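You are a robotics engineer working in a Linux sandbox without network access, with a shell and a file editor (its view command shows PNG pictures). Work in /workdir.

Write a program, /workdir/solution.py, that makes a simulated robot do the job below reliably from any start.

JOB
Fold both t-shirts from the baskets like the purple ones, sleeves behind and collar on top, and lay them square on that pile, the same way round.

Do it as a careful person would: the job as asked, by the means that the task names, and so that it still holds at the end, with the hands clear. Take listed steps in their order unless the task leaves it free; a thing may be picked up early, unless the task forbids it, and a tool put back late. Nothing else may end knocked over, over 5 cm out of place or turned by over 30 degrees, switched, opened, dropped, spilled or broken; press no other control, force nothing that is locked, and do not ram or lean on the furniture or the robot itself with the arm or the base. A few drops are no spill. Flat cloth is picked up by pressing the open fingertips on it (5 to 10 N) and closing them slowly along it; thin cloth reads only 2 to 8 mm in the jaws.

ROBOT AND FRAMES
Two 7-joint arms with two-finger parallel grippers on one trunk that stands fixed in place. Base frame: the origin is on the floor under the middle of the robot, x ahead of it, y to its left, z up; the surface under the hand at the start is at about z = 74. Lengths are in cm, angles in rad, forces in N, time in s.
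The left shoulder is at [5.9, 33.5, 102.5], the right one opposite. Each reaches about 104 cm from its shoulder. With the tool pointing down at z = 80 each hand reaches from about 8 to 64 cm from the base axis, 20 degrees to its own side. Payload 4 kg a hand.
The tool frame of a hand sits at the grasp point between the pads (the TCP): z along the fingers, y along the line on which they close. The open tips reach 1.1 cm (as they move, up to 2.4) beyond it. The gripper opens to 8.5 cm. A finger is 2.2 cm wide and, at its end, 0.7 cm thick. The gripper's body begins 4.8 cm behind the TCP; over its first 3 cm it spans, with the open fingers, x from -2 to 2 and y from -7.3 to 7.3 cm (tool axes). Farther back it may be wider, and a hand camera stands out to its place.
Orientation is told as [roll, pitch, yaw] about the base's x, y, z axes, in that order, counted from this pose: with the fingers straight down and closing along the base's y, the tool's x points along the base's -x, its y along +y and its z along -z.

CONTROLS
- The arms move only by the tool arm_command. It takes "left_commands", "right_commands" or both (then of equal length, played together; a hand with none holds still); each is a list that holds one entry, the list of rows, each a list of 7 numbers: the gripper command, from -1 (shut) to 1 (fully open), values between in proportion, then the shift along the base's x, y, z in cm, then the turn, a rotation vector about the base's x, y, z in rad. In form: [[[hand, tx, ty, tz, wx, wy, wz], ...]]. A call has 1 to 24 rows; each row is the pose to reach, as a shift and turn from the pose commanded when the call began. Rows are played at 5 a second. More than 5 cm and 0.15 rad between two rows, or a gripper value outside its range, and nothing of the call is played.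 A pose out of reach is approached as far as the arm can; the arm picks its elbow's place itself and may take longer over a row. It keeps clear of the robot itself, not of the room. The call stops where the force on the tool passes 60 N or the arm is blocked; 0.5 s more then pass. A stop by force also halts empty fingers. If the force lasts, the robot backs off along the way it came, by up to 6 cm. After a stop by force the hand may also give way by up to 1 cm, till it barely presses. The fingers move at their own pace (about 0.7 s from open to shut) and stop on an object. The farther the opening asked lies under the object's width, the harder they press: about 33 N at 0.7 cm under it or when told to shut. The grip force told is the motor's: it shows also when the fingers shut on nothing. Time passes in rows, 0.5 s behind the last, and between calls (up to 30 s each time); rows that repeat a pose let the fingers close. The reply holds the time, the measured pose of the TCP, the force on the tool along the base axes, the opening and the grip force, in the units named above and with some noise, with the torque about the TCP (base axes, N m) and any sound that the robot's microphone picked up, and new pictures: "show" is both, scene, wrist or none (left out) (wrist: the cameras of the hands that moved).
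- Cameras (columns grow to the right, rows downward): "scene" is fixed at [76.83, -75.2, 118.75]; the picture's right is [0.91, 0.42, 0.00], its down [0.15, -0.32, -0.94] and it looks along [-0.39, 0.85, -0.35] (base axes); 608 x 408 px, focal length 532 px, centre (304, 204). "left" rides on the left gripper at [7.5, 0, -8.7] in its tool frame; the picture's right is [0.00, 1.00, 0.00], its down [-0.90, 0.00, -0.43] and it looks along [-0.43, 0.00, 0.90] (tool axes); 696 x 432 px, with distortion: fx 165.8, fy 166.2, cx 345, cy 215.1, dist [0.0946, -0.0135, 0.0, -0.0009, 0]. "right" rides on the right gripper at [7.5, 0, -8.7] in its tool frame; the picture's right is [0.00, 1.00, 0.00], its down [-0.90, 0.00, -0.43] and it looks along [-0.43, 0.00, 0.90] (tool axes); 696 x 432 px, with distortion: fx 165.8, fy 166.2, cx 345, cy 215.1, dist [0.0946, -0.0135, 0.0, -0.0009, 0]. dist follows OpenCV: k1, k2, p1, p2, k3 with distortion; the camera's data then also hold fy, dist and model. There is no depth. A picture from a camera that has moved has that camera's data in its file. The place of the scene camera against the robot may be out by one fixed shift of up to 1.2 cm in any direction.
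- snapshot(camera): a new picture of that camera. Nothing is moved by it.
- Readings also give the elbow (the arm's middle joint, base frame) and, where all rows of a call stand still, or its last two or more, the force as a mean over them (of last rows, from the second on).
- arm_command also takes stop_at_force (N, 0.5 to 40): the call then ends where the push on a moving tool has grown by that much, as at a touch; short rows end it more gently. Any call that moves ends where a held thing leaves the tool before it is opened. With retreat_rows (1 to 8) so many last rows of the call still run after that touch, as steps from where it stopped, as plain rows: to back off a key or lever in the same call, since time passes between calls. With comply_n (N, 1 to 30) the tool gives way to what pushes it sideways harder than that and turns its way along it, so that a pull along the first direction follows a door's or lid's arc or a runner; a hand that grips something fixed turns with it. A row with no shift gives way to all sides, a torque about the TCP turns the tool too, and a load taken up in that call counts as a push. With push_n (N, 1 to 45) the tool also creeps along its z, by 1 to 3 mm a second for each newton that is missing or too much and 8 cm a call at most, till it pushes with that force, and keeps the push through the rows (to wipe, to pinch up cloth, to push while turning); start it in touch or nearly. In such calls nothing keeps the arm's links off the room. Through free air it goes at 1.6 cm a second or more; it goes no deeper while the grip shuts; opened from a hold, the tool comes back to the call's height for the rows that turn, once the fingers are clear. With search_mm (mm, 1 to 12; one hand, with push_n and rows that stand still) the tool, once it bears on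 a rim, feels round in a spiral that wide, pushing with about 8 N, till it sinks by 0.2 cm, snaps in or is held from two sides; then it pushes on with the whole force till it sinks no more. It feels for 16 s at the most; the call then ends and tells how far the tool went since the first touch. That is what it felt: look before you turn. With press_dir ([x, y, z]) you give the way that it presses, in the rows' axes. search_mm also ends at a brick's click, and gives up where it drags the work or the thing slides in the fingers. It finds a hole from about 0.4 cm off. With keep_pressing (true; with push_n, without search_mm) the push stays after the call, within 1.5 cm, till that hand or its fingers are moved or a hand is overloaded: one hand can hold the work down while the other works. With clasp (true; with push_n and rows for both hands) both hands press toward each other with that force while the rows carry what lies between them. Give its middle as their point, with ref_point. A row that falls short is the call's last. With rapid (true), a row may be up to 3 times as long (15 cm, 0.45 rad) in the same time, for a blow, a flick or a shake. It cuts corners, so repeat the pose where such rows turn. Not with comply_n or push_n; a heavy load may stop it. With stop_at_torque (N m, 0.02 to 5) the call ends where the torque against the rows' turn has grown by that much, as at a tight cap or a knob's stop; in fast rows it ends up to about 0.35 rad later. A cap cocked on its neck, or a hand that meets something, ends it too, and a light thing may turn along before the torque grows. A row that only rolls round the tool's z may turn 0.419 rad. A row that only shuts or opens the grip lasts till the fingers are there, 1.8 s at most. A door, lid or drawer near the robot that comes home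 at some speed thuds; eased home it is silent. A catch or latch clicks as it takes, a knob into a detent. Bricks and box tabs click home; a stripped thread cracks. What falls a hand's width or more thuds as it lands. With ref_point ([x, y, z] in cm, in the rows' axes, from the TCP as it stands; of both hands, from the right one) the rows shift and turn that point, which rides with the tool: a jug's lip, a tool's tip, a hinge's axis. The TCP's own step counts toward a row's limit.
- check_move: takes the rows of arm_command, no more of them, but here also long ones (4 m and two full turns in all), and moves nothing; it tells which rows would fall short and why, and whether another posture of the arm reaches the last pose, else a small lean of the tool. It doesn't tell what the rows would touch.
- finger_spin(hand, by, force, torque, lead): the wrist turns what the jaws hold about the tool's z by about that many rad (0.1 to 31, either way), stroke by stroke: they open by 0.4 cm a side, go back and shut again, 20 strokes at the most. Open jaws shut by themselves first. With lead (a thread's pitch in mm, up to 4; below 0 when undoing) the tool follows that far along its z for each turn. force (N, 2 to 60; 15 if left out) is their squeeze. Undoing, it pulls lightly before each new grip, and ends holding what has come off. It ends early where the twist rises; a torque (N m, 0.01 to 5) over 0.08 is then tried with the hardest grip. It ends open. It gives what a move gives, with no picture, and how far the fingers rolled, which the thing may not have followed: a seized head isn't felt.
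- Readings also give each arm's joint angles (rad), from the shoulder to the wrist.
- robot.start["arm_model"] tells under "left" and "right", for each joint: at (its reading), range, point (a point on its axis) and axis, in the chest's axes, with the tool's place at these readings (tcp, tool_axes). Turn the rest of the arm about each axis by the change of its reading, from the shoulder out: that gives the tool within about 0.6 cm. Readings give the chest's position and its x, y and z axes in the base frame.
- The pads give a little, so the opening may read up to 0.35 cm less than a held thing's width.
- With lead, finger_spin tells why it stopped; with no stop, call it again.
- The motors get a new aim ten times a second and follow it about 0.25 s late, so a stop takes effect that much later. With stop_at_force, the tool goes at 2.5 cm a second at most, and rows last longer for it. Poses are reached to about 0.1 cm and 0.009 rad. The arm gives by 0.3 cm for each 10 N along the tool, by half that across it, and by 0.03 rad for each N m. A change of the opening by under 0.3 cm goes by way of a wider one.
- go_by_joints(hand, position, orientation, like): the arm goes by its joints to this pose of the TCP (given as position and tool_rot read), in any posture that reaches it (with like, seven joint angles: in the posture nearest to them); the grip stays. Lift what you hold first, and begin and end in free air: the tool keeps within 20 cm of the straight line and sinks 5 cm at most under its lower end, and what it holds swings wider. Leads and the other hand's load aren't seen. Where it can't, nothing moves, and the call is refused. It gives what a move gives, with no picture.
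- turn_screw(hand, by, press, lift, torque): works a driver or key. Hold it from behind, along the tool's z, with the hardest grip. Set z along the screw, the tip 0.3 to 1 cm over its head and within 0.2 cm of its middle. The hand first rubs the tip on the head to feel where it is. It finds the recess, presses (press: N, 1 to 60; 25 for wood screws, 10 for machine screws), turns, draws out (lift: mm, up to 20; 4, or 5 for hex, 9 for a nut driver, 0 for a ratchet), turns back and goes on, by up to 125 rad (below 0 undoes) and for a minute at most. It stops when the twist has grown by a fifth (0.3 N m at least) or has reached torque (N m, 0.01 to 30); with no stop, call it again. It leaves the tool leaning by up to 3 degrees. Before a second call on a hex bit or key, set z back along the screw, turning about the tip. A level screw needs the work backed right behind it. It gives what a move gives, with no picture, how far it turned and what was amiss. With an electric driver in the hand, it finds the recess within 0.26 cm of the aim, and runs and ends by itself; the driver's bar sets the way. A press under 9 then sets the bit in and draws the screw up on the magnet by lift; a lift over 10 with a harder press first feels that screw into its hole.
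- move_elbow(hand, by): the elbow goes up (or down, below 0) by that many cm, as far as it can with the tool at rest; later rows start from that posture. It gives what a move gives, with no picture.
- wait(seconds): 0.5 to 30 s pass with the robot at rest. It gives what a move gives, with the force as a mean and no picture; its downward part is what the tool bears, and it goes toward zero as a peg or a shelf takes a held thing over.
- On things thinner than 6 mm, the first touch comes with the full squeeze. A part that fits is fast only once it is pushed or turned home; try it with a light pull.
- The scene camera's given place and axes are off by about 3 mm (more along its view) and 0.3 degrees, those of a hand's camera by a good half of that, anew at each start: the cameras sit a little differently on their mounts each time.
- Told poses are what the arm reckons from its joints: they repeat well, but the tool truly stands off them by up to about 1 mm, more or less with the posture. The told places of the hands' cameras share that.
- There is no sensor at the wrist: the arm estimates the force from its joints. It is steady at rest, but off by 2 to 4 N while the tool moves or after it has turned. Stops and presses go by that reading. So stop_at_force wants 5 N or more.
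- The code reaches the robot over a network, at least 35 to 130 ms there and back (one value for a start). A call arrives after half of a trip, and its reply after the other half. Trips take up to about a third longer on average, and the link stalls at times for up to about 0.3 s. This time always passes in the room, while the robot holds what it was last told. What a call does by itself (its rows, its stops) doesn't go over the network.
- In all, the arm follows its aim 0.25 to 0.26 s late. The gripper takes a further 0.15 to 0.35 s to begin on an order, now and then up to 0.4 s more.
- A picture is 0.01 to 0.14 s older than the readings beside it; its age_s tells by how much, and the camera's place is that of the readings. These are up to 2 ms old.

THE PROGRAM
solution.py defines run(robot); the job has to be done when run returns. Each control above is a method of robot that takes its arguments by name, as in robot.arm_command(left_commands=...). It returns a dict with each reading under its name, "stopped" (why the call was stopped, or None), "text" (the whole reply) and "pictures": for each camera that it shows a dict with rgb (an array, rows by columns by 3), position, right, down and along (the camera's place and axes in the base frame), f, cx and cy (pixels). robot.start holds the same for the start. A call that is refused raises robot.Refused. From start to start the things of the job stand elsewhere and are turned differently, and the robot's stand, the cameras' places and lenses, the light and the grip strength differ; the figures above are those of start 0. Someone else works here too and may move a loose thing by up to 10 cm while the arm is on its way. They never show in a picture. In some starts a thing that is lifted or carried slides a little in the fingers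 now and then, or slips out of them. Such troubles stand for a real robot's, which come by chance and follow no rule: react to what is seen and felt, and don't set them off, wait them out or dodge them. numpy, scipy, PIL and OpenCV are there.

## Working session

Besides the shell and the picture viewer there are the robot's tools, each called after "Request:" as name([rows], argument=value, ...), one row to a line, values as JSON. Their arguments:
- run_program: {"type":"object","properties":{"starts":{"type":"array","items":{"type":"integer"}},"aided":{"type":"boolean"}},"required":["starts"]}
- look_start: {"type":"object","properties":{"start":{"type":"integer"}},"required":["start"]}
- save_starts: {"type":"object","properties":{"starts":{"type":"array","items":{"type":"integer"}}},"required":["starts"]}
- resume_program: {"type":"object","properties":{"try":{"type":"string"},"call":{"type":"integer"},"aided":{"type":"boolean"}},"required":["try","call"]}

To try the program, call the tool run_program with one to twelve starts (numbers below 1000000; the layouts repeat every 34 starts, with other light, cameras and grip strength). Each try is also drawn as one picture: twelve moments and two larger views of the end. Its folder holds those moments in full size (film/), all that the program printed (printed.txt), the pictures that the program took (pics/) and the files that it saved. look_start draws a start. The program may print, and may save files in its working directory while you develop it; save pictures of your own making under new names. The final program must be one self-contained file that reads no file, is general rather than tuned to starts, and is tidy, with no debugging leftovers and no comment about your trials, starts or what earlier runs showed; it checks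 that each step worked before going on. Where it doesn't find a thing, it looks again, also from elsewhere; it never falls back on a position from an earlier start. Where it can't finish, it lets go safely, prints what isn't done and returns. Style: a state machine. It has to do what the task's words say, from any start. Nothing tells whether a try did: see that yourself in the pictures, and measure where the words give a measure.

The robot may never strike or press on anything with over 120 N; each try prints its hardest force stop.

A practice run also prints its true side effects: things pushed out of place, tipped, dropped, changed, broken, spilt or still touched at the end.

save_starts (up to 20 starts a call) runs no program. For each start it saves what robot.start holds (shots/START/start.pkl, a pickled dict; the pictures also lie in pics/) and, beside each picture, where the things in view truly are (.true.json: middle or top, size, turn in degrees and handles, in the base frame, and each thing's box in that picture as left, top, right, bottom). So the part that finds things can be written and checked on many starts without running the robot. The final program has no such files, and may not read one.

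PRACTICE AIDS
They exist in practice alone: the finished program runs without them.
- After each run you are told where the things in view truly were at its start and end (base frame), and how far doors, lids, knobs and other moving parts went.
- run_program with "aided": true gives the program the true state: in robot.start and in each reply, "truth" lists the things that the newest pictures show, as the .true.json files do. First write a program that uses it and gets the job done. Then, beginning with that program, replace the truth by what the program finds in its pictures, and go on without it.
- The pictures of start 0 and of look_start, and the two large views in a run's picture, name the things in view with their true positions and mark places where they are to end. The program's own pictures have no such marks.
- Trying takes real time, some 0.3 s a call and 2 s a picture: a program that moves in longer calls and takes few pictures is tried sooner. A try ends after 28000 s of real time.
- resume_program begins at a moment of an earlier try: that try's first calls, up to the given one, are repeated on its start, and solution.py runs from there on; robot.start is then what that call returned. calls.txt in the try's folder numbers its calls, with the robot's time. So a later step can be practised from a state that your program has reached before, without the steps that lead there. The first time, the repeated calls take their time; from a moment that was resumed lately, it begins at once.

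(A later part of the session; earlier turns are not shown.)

View /workdir/runs/027_start698/film.png

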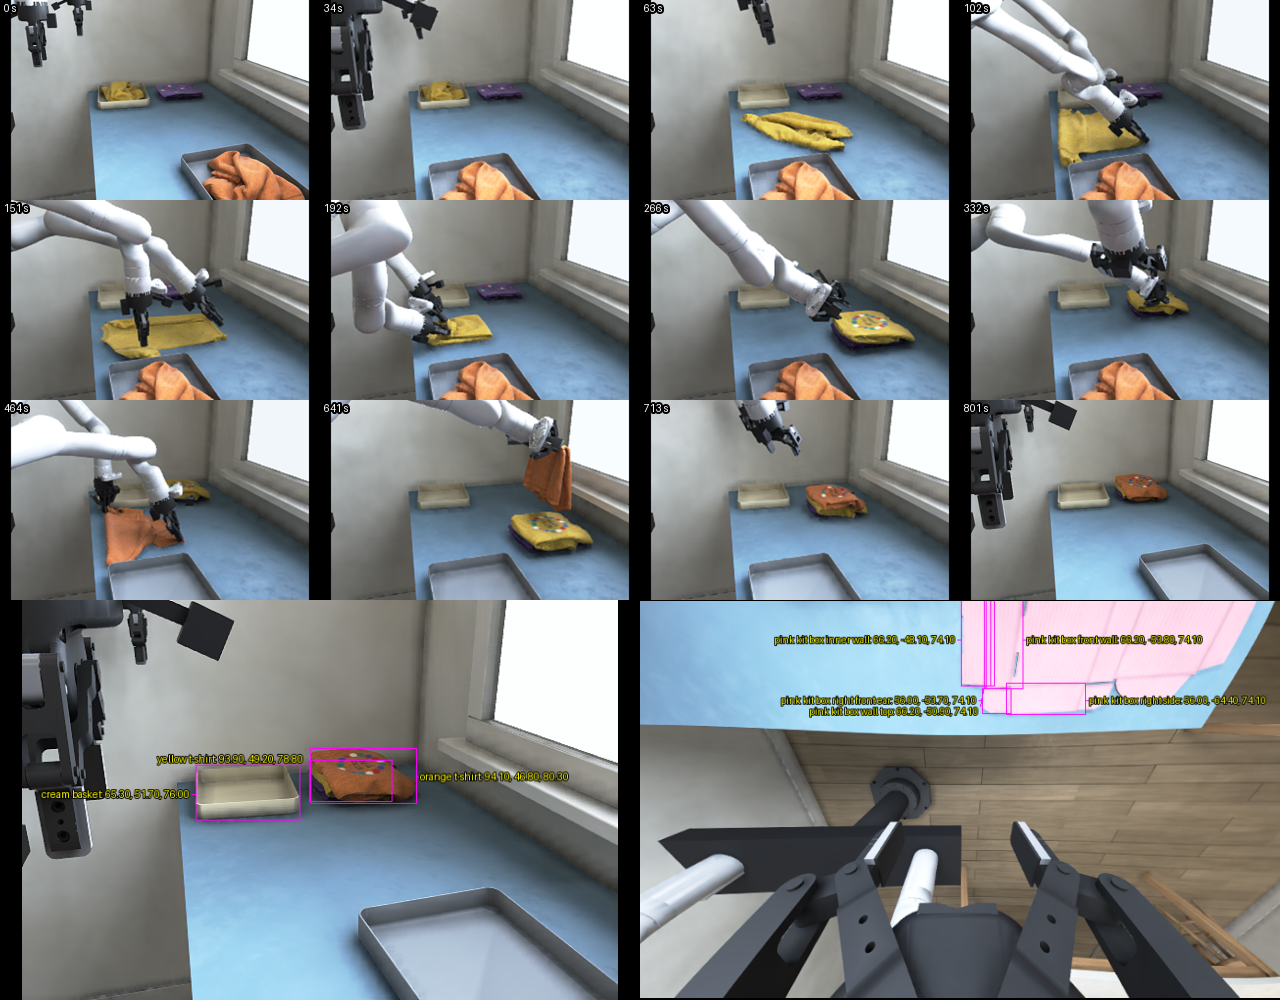

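```bash
cd /workdir; wc -l src/*.py; cat src/p3_job.py
```

```text
   92 src/p0_head.py
  324 src/p1_vision.py
  308 src/p2_arms.py
  713 src/p3_job.py
 1437 total


# ---------------------------------------------------------------- the job

CONE_HEADING, CONE_LENGTH = 142.0, 48.0                     # how a shirt that hangs from one point is drawn out
FOLDED_WIDTHS, FOLDED_LENGTH = vec(18.4, 16.2), 22.7        # widths at the shoulders and at the hem
PINCH_WIDTH, PINCH_INSET, TIP_INSET, FOLD_GRIP = 3.0, 1.2, 1.7, 5.0
SIDE_ALLOWANCE, CROSS_ALLOWANCE, SHORTEST_FLAP = vec(2.1, 0.5), 2.2, 9.5
CREEP = 0.014                                               # of loose shirts on the pile, for each cm that it is slid back
PRESS = {"push_n": 7, "press_dir": [0, 0, -1]}
TIME_LIMIT, TROUBLE_LIMIT = 1600, 25


class Job:
    """The states of the job. Each does one step, checks it and returns the next state.

    survey, make_room; then for each shirt: next_shirt, inspect in turn with lay_by_one_end, lay_by_two_ends or
    lay_by_hem until it lies flat, fold_sides, fold_across, check_package, fetch_pile, stack, check_stack,
    return_pile; at last tidy_up and finish. A poor fold leads to start_over, a Trouble to recover or give_up.
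    """

    def __init__(self, robot):
        self.robot, self.arms = robot, Arms(robot)
        self.front = self.wall = self.table = self.near = self.middle = None
        self.pile = self.pile_home = self.basket_home = self.package = self.top_hue = None
        self.baskets, self.waiting = {}, list(HANDS)
        self.shirt = self.hem = self.body = None
        self.ends, self.face_up, self.begun = [], False, False
        self.hem_lays = self.misses = self.restarts = 0
        self.fallback, self.pile_fetched = self.survey, False

    # ------------------------------------------------------------ looking

    def note_obstacles(self):
        wall = Box(vec(60, self.wall + 48), 0.0, (300, 100), 300.0)
        self.arms.obstacles = [box for box in [wall, self.pile, self.package] + self.rims() if box]

    def rims(self):
        return [part for basket in self.baskets.values() for part in basket.walls()]

    def room_at(self, places):
        """How far places lie from the baskets' walls, the pile's sides and the table's edge."""
        return np.min([np.abs(box.distance(places)) for box in self.rims() + [self.pile]] + [places[:, 0] - self.front + 0.8], 0)

    def safe_height(self):
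        return (self.pile.top if self.pile else PILE_TOP) + 7

    def go_to(self, poses):
        """Takes empty hands to poses in the air."""
        self.arms.move(self.arms.way_to(poses, self.safe_height()))
        for hand in poses:
            self.arms.straighten(hand)

    def parked(self, hand):
        """A pose in which a hand is out of the other's way."""
        y = min(max(self.middle + 42, 45), self.wall - 14) if hand == "left" else min(self.middle - 42, -45)
        return pose((44, y), 106, 0, OPEN)

    def viewpoints(self, places, z):
        """The best poses from which some hands look down on their places, and their cost."""
        return self.arms.choose({hand: view_options(places[hand], z) if hand in places else (self.parked(hand)[None], 0.0)
                                 for hand in HANDS})

    def look_at(self, places, z=TABLE):
        self.go_to(self.viewpoints(places, z)[0])
        return self.arms.pictures(places)

    def look_over(self, centre, z=TABLE):
        """Pictures from above a place, by both hands if both get there, else by the nearer one."""
        places = {hand: centre + vec(0, 11 * SIDE[hand]) for hand in HANDS}
        if self.viewpoints(places, z)[1] > 75:
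            places = {min(HANDS, key=lambda hand: length(centre - self.arms.shoulder[hand][:2])): centre}
        return self.look_at(places, z)

    def shirt_in(self, pictures, centre, span, z=TABLE + 0.6):
        """The shirt that is being folded, as far as it shows in these pictures."""
        view = TopView(pictures, z, centre, span)
        for side in self.waiting[1:]:
            view.seen &= ~view.covered_by(self.baskets[side], 0.5)
        if self.top_hue is not None:
            view.rgb[view.covered_by(self.pile, 5.0) & (np.abs(hue(view.rgb) - self.top_hue) < 0.17)] = 0
        return find_shirt(view, self.table, self.baskets.values())

    def see_shirt(self, expected=None):
        """Looks for the shirt where it is expected, then all over the table."""
        work = vec(self.near + 19, self.middle)
        places = [work if expected is None else expected, work, self.baskets[self.waiting[0]].centre, self.pile.centre]
        for place in places:
            shirt = self.shirt_in(self.look_over(place), place + vec(8, 0), (90, 120))
            if shirt and self.pile.distance(shirt.centre) < 0:
                shirt = self.shirt_in(self.look_over(shirt.centre), shirt.centre, 80, self.pile.top + 1.0)
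            elif shirt and length(shirt.centre - place) > 19:
                shirt = self.shirt_in(self.look_over(shirt.centre), shirt.centre, 80)
            if shirt:
                return shirt
        raise Trouble("the shirt was not found")

    def see_basket(self, side):
        known = self.baskets[side]
        for ahead, inward in ((-3, 0), (-10, 14), (8, 14)):
            pictures = self.look_at({side: known.centre + vec(ahead, -SIDE[side] * inward)}, TABLE - 6)
            found = find_basket(pictures, known.centre, 12)
            if found:
                self.baskets[side] = found
                self.note_obstacles()
                return pictures
        raise Trouble("a basket was not found")

    def watching(self, hand, y):
        """A pose from which a hand's camera sees the sides of the pile."""
        shoulder = self.arms.shoulder[hand][:2]
        offset = vec(self.pile.centre[0] - 26, min(y, self.wall - 15)) - shoulder
        xy = shoulder + unit(offset) * np.clip(length(offset), 32, 80)
        sight = self.pile.centre - xy
        return pose(xy, 104, heading(sight), OPEN, unit(sight) * (heading(vec(104 - TABLE, length(sight))) - 12))

    def see_pile(self):
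        for left, right in ((24, -24), (12, -36), (-8, -45)):
            y = self.pile.centre[1]
            self.go_to(self.arms.eased({"left": self.watching("left", y + left), "right": self.watching("right", y + right)}))
            if self.read_pile(self.arms.pictures(), 12, 30):
                return
        raise Trouble("the pile was not found")

    def read_pile(self, pictures, reach, swing):
        found = find_pile(pictures, self.pile, reach, swing)
        self.pile = found or self.pile
        self.note_obstacles()
        return found is not None

    # ------------------------------------------------------------ getting ready

    def survey(self):
        """Finds the table, the wall, the pile and both baskets."""
        first = [self.robot.start["pictures"][hand] for hand in HANDS]
        heaps = find_heaps(first)
        x = min(heap[0] for heap in heaps) - 5 if heaps else self.arms.at["left"][0]
        y = max([heap[1] for heap in heaps] + [self.arms.at["left"][1]]) - 12
        for ahead, apart in ((0, 48), (-10, 40), (10, 55), (20, 40)):
            places = {"left": (x + ahead, y), "right": (x + ahead, y - apart)}
            self.go_to(self.arms.eased({hand: pose(np.maximum(xy, (47, -np.inf)), 110, 0, OPEN, (15, 0))
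                                        for hand, xy in places.items()}))
            pictures = self.arms.pictures()
            if self.read_table(first, pictures):
                self.note_obstacles()
                return self.make_room
        raise Trouble("the pile and the two baskets were not all found")

    def read_table(self, earlier, pictures):
        purple, baskets = find_purple(pictures), find_baskets(pictures)
        if purple is None or baskets is None:
            return False
        pile = find_pile(pictures, Box(purple, 0.0, PILE_SIZE, PILE_TOP), 8, 45)
        front = find_table_edge(earlier + pictures, 0, -1, (0, -80), (min(basket.centre[0] for basket in baskets) - 8, 110))
        wall = find_table_edge(pictures, 1, 1, (0, purple[1] + 9), (130, purple[1] + 45))
        if any(thing is None for thing in (pile, front, wall)):
            return False
        self.pile, self.front, self.wall, self.baskets = pile, front, wall, dict(zip(HANDS, baskets))
        self.table = Box(vec(front + TABLE_DEPTH / 2 - 2, wall - 103), 0.0, (TABLE_DEPTH - 5, 200))
        self.arms.wall, self.near = wall, np.clip(30, front + 2, front + 6)
        self.middle = baskets[0].corners()[:, 1].min() - 24
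        return True

    def make_room(self):
        """Slides the right-hand basket aside, so that a shirt can lie between the two."""
        self.fallback = self.make_room
        if self.basket_home is None:
            self.see_basket("right")
            self.basket_home = self.baskets["right"]
        aside = min(self.basket_home.centre[1], self.middle - 24 - BASKET_SIZE[1] / 2)
        self.slide_basket(replace(self.basket_home, centre=vec(self.front + 15, aside), angle=0.0))
        return self.next_shirt

    def slide_basket(self, goal):
        """Takes the right-hand basket by its inner wall and slides it to a place."""
        arms, hand = self.arms, "right"
        for _ in range(4):
            basket = self.baskets[hand]
            turn = wrap(goal.angle - basket.angle, 180)
            if length(goal.centre - basket.centre) < 1.8 and abs(turn) < 6:
                return
            grip, end = (box.point(0, BASKET_SIZE[1] / 2 - 0.2) for box in (basket, goal))
            arms.obstacles = [box for box in arms.obstacles if basket.distance(box.centre) > 0]
            options = pinch_options(grip, BASKET_TOP - 2.4, basket.angle, 3.6, twist_cost=1000)
            q = arms.choose({hand: arms.suited(hand, options, (end - grip, turn))})[0][hand]
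            arms.move(arms.way_to({hand: changed(q, rise=3.5)}, self.safe_height()))
            arms.move([{hand: q}], stop_at_force=12)
            arms.move([{hand: changed(q, width=0)}])
            if arms.holds(hand):
                q = changed(q, end - grip, turn=turn)
                arms.move([{hand: changed(q, width=0)}], step=2.5)
                self.baskets[hand] = goal
            arms.move([{hand: q}])
            self.see_basket(hand)
        raise Trouble("the basket would not go to its place")

    # ------------------------------------------------------------ handling cloth

    def pinch(self, grips):
        """Presses the open fingertips on the cloth and shuts them, unless they meet something on the way down."""
        arms = self.arms
        with suppress(Trouble):
            arms.move([{hand: changed(q, rise=1.0) for hand, q in grips.items()}], stop_at_force=12)
        if all(arms.at[hand][2] < q[2] + 2.6 for hand, q in grips.items()):
            arms.move([{hand: arms.at[hand] for hand in grips}], least_rows=7, **PRESS)
            arms.move([{hand: changed(arms.at[hand], width=0) for hand in grips}], **PRESS)

    def carry(self, choices, route, step=4.4):
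        """Takes the cloth by the best of several sets of options along a route; a hand that gets none tries further in."""
        arms = self.arms
        shut = lambda grips: {hand: changed(q, width=0) for hand, q in grips.items()}

        def whole_route(grips):
            return [arms.way_to({hand: changed(q, rise=5.5) for hand, q in grips.items()}, self.safe_height()), route(shut(grips))]

        grips, (approach, path) = arms.plan(choices, whole_route)
        arms.move(approach)
        self.pinch(grips)
        for _ in range(2):
            empty = {hand: changed(q, -1.1 * self.shirt.outward(q[:2])) for hand, q in grips.items() if not arms.holds(hand)}
            if empty:
                arms.move([{hand: changed(q, z=arms.at[hand][2] + 2.5) for hand, q in empty.items()}], least_rows=3)
                self.pinch(empty)
                grips.update(empty)
                path = route(shut(grips))
        if not all(arms.holds(hand) for hand in grips):
            self.misses += 1
            self.let_go(grips)
            raise Trouble("the fingers shut on nothing")
        self.misses = 0
        arms.move(path, step)
        if not all(arms.holds(hand) for hand in grips):
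            raise Trouble("the cloth slipped out")
        return list(grips)

    def let_go(self, hands, back=(0.0, 0.0)):
        opened = {hand: changed(self.arms.at[hand], width=3.5) for hand in hands}
        clear = {hand: changed(q, back, rise=1.5) for hand, q in opened.items()}
        self.arms.move([opened] * 3 + [clear, self.arms.eased({hand: changed(q, rise=6) for hand, q in clear.items()})])

    def tip_options(self, tip):
        """Ways to pinch a tip of the shirt, closing across the way it points."""
        outward, places = self.shirt.outward(tip), self.shirt.inner_points(1.2)
        wished = tip - (TIP_INSET + min(self.misses, 4)) * outward
        xy = places[(length(places - wished) + 10 * np.maximum(2.8 - self.room_at(places), 0)).argmin()]
        in_basket = any(basket.distance(xy) < 0 for basket in self.baskets.values())
        level = self.pile.top if self.pile.distance(xy) < 0 else TABLE + 0.5 * in_basket
        return pinch_options(xy, level, wrap(heading(outward), 180), PINCH_WIDTH, twist_cost=0.5)

    # ------------------------------------------------------------ spreading a shirt

    def next_shirt(self):
        if not self.waiting:
            return self.tidy_up
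        self.fallback, self.ends, self.begun = self.inspect, [], True
        self.hem_lays = self.restarts = 0
        side = self.waiting[0]
        self.shirt = self.shirt_in(self.see_basket(side), self.baskets[side].centre, 50, TABLE + 1.5)
        return self.lay_by_one_end if self.shirt else self.inspect

    def inspect(self):
        """Looks at how the shirt lies and picks the step that brings it nearer to lying flat and face down."""
        self.fallback = self.inspect
        if self.arms.reply["time"] > TIME_LIMIT:
            return self.give_up
        self.shirt = self.see_shirt()
        laid_at = (self.ends[0][0] + self.ends[-1][0]) / 2 if self.hem_lays and self.ends else None
        self.hem = find_hem(self.shirt, self.front, 1.15 if self.hem_lays else 1.45, laid_at)
        if self.hem:
            self.face_up |= self.shirt.shows_print() and self.shirt.span(self.hem)[0] < 7 - SHIRT_LENGTH
            self.body = flat_body(self.shirt, self.hem, 18.3 if self.hem_lays < 3 else 14.0)
            wished = vec(self.near + SHIRT_LENGTH / 2, self.middle)
            if self.body and not self.face_up and abs(self.body.angle) < 11 and length((self.body.centre - wished) * (1, 1.3)) < 5:
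                return self.fold_sides
            if self.hem_lays < 6:
                return self.lay_by_hem
        self.hem_lays, self.face_up = 0, False
        return self.lay_by_two_ends if self.ends else self.lay_by_one_end

    def hanging_route(self, hand, q, turn):
        """Lifts the shirt by one point till it hangs, and draws it out across the table.
< truncated lines 288-448 >
...folds = folds - 0.6 * errors
        return self.fold_across

    def fold_across(self):
        """Folds the lower half onto the upper."""
        strip = self.shirt.rectangle(self.body.angle)
        collar = self.shirt.extents(strip, 1, np.arange(-7.0, 7.1, 2.0))[0].min()
        along = strip.size[0] / 2 - PINCH_INSET
        sides = self.shirt.extents(strip, 0, [along - 1])[:, 0] + vec(2.7, -2.7)
        travel = 2 * (along - collar - FOLDED_LENGTH) - CROSS_ALLOWANCE
        self.fold([strip.point(along, across) for across in sides], strip.angle + 90,
                  [travel] * 2, -towards(strip.angle), 35.0, 3.0)
        self.package = Box(strip.point(collar + FOLDED_LENGTH / 2, 0), strip.angle, PILE_SIZE, TABLE + 4.5)
        return self.check_package

    def check_package(self):
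        """Checks that the folded shirt lies face down, square and of the pile's size."""
        self.fallback, place = self.check_package, self.package
        shirt = self.shirt_in(self.look_over(place.centre, TABLE - 8), place.centre, 70, TABLE + 1.2)
        if shirt is None or shirt.shows_print():
            return self.start_over
        package = shirt.rectangle(place.angle)
        misfit = np.abs(np.subtract(package.size, PILE_SIZE) + vec(0.9, 0.4)).max()
        if misfit > self.leeway() or shirt.overhang(package) > self.leeway() or abs(wrap(package.angle - place.angle)) > 25:
            return self.start_over
        self.shirt, self.package = shirt, replace(package, top=place.top)
        return self.fetch_pile

    def start_over(self):
        """Clears the table for folding the shirt anew: the shirt comes off the pile's way, the pile goes back."""
        self.fallback, self.package, self.ends = self.start_over, None, []
        self.restarts += 1
        self.note_obstacles()
        if not self.pile_fetched:
            return self.inspect
        self.shirt = self.see_shirt()
        in_the_way = self.shirt.outline[:, 0].max() > self.pile.corners()[:, 0].min() - 1
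        return self.lay_by_one_end if in_the_way else self.return_pile

    # ------------------------------------------------------------ moving the pile

    def pushing(self, hand, box, along, side, gap, before, stiffness):
        """The best station with one hand's shut fingers against the lowest shirt of the pile and the other watching."""
        xy = box.point(along, side * (PILE_SIZE[1] / 2 + PAD_HALF_WIDTH + gap))
        ahead, inward, twist = combinations(np.arange(0, 67, 3), np.arange(0, 31, 3), np.arange(-120, 121, 15)).T
        tilts = rotated(np.column_stack([ahead, -side * inward]), box.angle)
        change = 0.5 * length(tilts - before[TILT]) + np.abs(box.angle + twist - before[YAW])
        costs = 0.3 * ahead + np.abs(inward - 15) + 0.2 * np.abs(twist - 80 * side) + stiffness * change
        present, self.pile = self.pile, box
        self.note_obstacles()
        view = self.watching(OTHER[hand], box.centre[1] + 10 * side - 40 * SIDE[hand])
        poses, costs = variations(pose(xy, TABLE + 0.45, box.angle), tilts, twist, costs)
        poses[:, 2] += PAD_HALF_WIDTH * np.sin(np.radians(length(tilts)))
        best = self.arms.choose({hand: (poses, costs), OTHER[hand]: free_options(view)})
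        self.pile = present
        self.note_obstacles()
        return best

    def slide_pile(self, goal):
        """Pushes the pile sideways to a place in short, brisk strokes, steering by where the push is set."""
        arms, stance = self.arms, None
        for _ in range(16):
            pile = self.pile
            aside = pile.local(goal.centre)[1]
            if abs(aside) < 1.5 or (stance and aside * stance[1] > 0):
                break
            side, stroke = -np.sign(aside), min(abs(aside), 8.0)
            drift = np.clip(pile.local(goal.centre)[0] / max(min(abs(aside), 12), 4), -0.25, 0.25)
            turn = np.clip(0.8 * (goal.angle - pile.angle), -stroke, stroke)
            along = np.clip(-side * 60 * np.radians(turn) / stroke, -3, 3) - drift * PILE_SIZE[1] / 2
            then = replace(pile, centre=pile.point(drift * stroke, -side * stroke), angle=pile.angle + turn)
            plans = []
            for hand in HANDS:
                in_touch = stance == (hand, side)
                gap = 0.7 if in_touch else 1.8 + 0.7 * (side < 0) + min(self.misses, 3)
                start, cost = self.pushing(hand, pile, along, side, gap, arms.at[hand], 0.6 if in_touch else 0.05)
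                end, more = self.pushing(hand, then, along, side, 0.0, start[hand], 0.6)
                plans.append((cost + more + 150 * (hand == "right"), hand, start, end))
            _, hand, start, end = min(plans, key=lambda plan: plan[0])
            if stance != (hand, side):
                self.leave_pile(stance)
                arms.move(arms.way_to({**start, hand: changed(start[hand], z=pile.top + 1)}, self.safe_height()))
                self.misses += 1
                arms.move([start], stop_at_force=12)
                self.misses = 0
            stance = hand, side
            arms.move([start, end], step=2.0)
            self.pile = then
            if not self.read_pile(arms.pictures(), 4, 15):
                self.leave_pile(stance)
                stance = None
                self.see_pile()
        self.leave_pile(stance)

    def leave_pile(self, stance):
        if stance:
            hand, side = stance
            clear = {hand: changed(self.arms.at[hand], 1.2 * side * towards(self.pile.angle + 90))}
            self.arms.move([clear, self.arms.lifted(clear, self.safe_height())])

    def fetch_pile(self):
        """Slides the pile toward the middle, no further than both hands need to lay the shirt on it."""
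        self.see_pile()
        self.pile_home = self.pile_home or self.pile
        for _ in range(3):
            places = [replace(self.pile_home, centre=vec(self.pile_home.centre[0], self.pile.centre[1] - shift))
                      for shift in range(0, 70, 3)]
            if self.stacking(self.pile)[0] < 25:
                return self.stack
            goal = (next((place for place in places if self.stacking(place)[0] < 14), None)
                    or min(places, key=lambda place: self.stacking(place)[0]))
            self.pile_fetched = True
            self.slide_pile(replace(goal, centre=goal.centre - vec(0, 1.5)))
            self.see_pile()
        return self.stack

    def return_pile(self):
        """Slides the pile back; while a shirt is still to come, it leaves room for a hand by the wall."""
        self.fallback, home = self.return_pile, self.pile_home
        goal = replace(home, centre=np.minimum(home.centre, (np.inf, self.wall - 22))) if self.waiting else home
        for _ in range(3):
            self.see_pile()
            if abs(self.pile.centre[1] - goal.centre[1]) < 2.0:
                self.pile_fetched = False
                return self.inspect if self.begun else self.next_shirt
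            self.slide_pile(goal)
        raise Trouble("the pile would not go back to its place")

    # ------------------------------------------------------------ stacking

    def over_pile(self, pile, hand, along, z, lean, pitch):
        """A hand, camera outward, that holds the package's fold with the lower corner of its pads at a place over the pile."""
        way, corner = towards(pile.angle), PAD_HALF_WIDTH * np.sin(np.radians(abs(lean))) * towards(pitch)
        q = pose(pile.point(along, SIDE[hand] * FOLD_GRIP), z, pile.angle + 90 * SIDE[hand], 0,
                 -SIDE[hand] * lean * rotated(way, 90.0))
        return changed(pitched(q, way, pitch), -corner[1] * way, corner[0])

    def stacking(self, pile, beyond=-0.5):
        """The cost of laying the package on a pile from that far beyond its edge; each hand's lean, first and last pitch."""
        arms, span = self.arms, self.package.size[0]
        present, self.pile = self.pile, pile
        self.note_obstacles()
        leans, pitches = np.arange(-35, 46, 5), np.arange(25, 96, 10)
        stances, total = {hand: [leans] for hand in HANDS}, 0
        for along, rise in ((span / 2 + beyond, span), (2 - span / 2, 3.5)):
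            balls, costs = {}, {}
            for hand in HANDS:
                poses = np.array([self.over_pile(pile, hand, along, pile.top + rise, *angles)
                                  for angles in combinations(leans, pitches)])
                filled, hindrance = arms.hindrance(hand, poses)
                askew = np.abs(heading(poses[:, TILT]) - arms.bearing(hand, poses) - 3)
                table = (hindrance + 0.1 * askew).reshape(len(leans), -1) + 0.2 * np.abs(pitches - 55)
                best = table.argmin(1)
                balls[hand], costs[hand] = filled[np.arange(len(leans)) * len(pitches) + best], table.min(1)
                stances[hand].append(pitches[best])
            total += (costs["left"][:, None] + costs["right"]
                      + 0.3 * np.array([arms.crowding(balls["right"], one) for one in balls["left"]]))
        self.pile = present
        self.note_obstacles()
        picked = np.unravel_index(total.argmin(), total.shape)
        return total.min(), {hand: np.array(stances[hand])[:, index] for hand, index in zip(HANDS, picked)}

    def aim(self):
        """Where the package is to be laid: a little to the right, as loose shirts creep ahead whenever the pile is slid back."""
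        creep = CREEP * len(self.waiting) * max(self.pile_home.centre[1] - self.pile.centre[1], 0)
        return replace(self.pile, centre=self.pile.point(0.6, -0.3 - creep), angle=self.pile.angle + 2.0 * (len(self.waiting) == 1))

    def stack(self):
        """Lifts the package by its fold and lays it on the pile, collar first, which turns it face up."""
        arms, pile, package = self.arms, self.aim(), self.package
        beyond = min((2.5, 1.5, 0.5, -0.5), key=lambda beyond: self.stacking(pile, beyond)[0] - 4 * beyond)
        span, stance, options = package.size[0], self.stacking(pile, beyond)[1], {}
        for hand in HANDS:
            xy = package.point(span / 2 - 1.3, SIDE[hand] * FOLD_GRIP)
            poses, costs = pinch_options(xy, TABLE + 0.4, package.angle + 90 * SIDE[hand], 4.5, -stance[hand][0], 2.0)
            options[hand] = poses, costs + 100 * (np.abs(poses[:, YAW] - package.angle - 90 * SIDE[hand]) > 90)
        collar_top = PILE_TOP + 0.3 * (pile.top - PILE_TOP)

        def over(along, rise, share):
            z = pile.top + rise + share * (collar_top - pile.top)
            return {hand: self.over_pile(pile, hand, along, z, lean, last + share * (first - last))
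                    for hand, (lean, first, last) in stance.items()}

        lay = [over(span / 2 + beyond, span + 3 + pile.top - collar_top, 1), over(span / 2 + beyond, span - 3, 1),
               over(beyond / 2, span / 2, 0.5), over(4.3 - span / 2, 4.2, 0), over(1.1 - span / 2, 2.0, 0)]

        def route(grips):
            lifts = [{hand: changed(q, -back * towards(package.angle), rise) for hand, q in grips.items()}
                     for back, rise in ((2, 8), (7, 18))]
            raised = {hand: changed(q, rise=pile.top + span - TABLE - 15) for hand, q in lifts[-1].items()}
            return arms.through(grips, lifts + [raised, lay[0]])[:-1] + lay

        self.fallback = self.check_stack
        arms.obstacles = [box for box in arms.obstacles if box is not package]
        self.let_go(self.carry([options], route, step=3.0), -2.5 * towards(pile.angle))
        return self.check_stack

    def see_shirt_on(self, place):
        """The shirt that lies on top of a pile at this place, if one does."""
        shirt = self.shirt_in(self.look_over(place.centre, place.top - 8), place.centre, 70, place.top + 1.0)
        return shirt if shirt and place.distance(shirt.centre) < 0 else None

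    def check_stack(self):
        """Checks that the shirt lies face up and square on the pile, within its edges."""
        shirt = self.see_shirt_on(self.aim())
        if shirt is None:
            return self.check_package
        if not shirt.shows_print() or misfit_on(shirt, self.aim()) > self.leeway() + 0.8:
            return self.start_over
        self.pile, self.package = replace(self.pile, top=self.pile.top + FOLDED_HEIGHT), None
        self.top_hue, self.begun = np.median(hue(shirt.colours())), False
        self.waiting.pop(0)
        self.note_obstacles()
        return self.return_pile

    # ------------------------------------------------------------ ending, and mending what went wrong

    def tidy_up(self):
        self.fallback = self.tidy_up
        self.see_basket("right")
        self.slide_basket(self.basket_home)
        self.basket_home = None
        return self.finish

    def finish(self):
        """Checks that the shirts have stayed square on the pile, and takes the hands clear."""
        self.fallback, self.top_hue = self.finish, None
        place = replace(self.pile, top=self.pile.top - FOLDED_HEIGHT)
        shirts = self.see_shirt_on(place)
        self.go_to({hand: self.parked(hand) for hand in HANDS})
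        square = shirts and misfit_on(shirts, place) < 3.3
        print("Both shirts lie folded on the pile." if square else "Not done: the shirts have not stayed square on the pile.")

    def recover(self):
        """Puts down what is held and goes back to the last state that begins with a look."""
        arms = self.arms
        holding = [hand for hand in HANDS if arms.holds(hand)]
        self.ends = []
        if not holding or self.fallback in (self.make_room, self.tidy_up):
            with suppress(Trouble):
                self.let_go(HANDS)
            for hand in HANDS:
                with suppress(self.robot.Refused):
                    arms.straighten(hand)
            return self.fallback
        hand, self.package = holding[0], None
        self.let_go([OTHER[hand]])
        self.go_to({OTHER[hand]: self.parked(OTHER[hand])})
        self.fallback = self.start_over
        arms.move(self.hanging_route(hand, arms.at[hand], 0.0))
        return self.drop_ends([hand], [2])

    def give_up(self):
        with suppress(Trouble, self.robot.Refused):
            self.let_go(HANDS)
        steps = {f"folding and stacking {len(self.waiting)} of the 2 shirts": self.waiting,
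                 "sliding the pile back": self.pile_fetched,
                 "sliding the right-hand basket back": self.basket_home,
                 "the last look at the pile": True}
        print("Not done:", ", ".join(step for step, undone in steps.items() if undone))


def run(robot):
    job = Job(robot)
    state, troubles = job.survey, 0
    while state:
        try:
            state = state()
        except (Trouble, robot.Refused, ValueError, IndexError) as trouble:
            print(f"{state.__name__}: {trouble}")
            troubles += 1
            state = job.recover if troubles < TROUBLE_LIMIT else job.give_up
```

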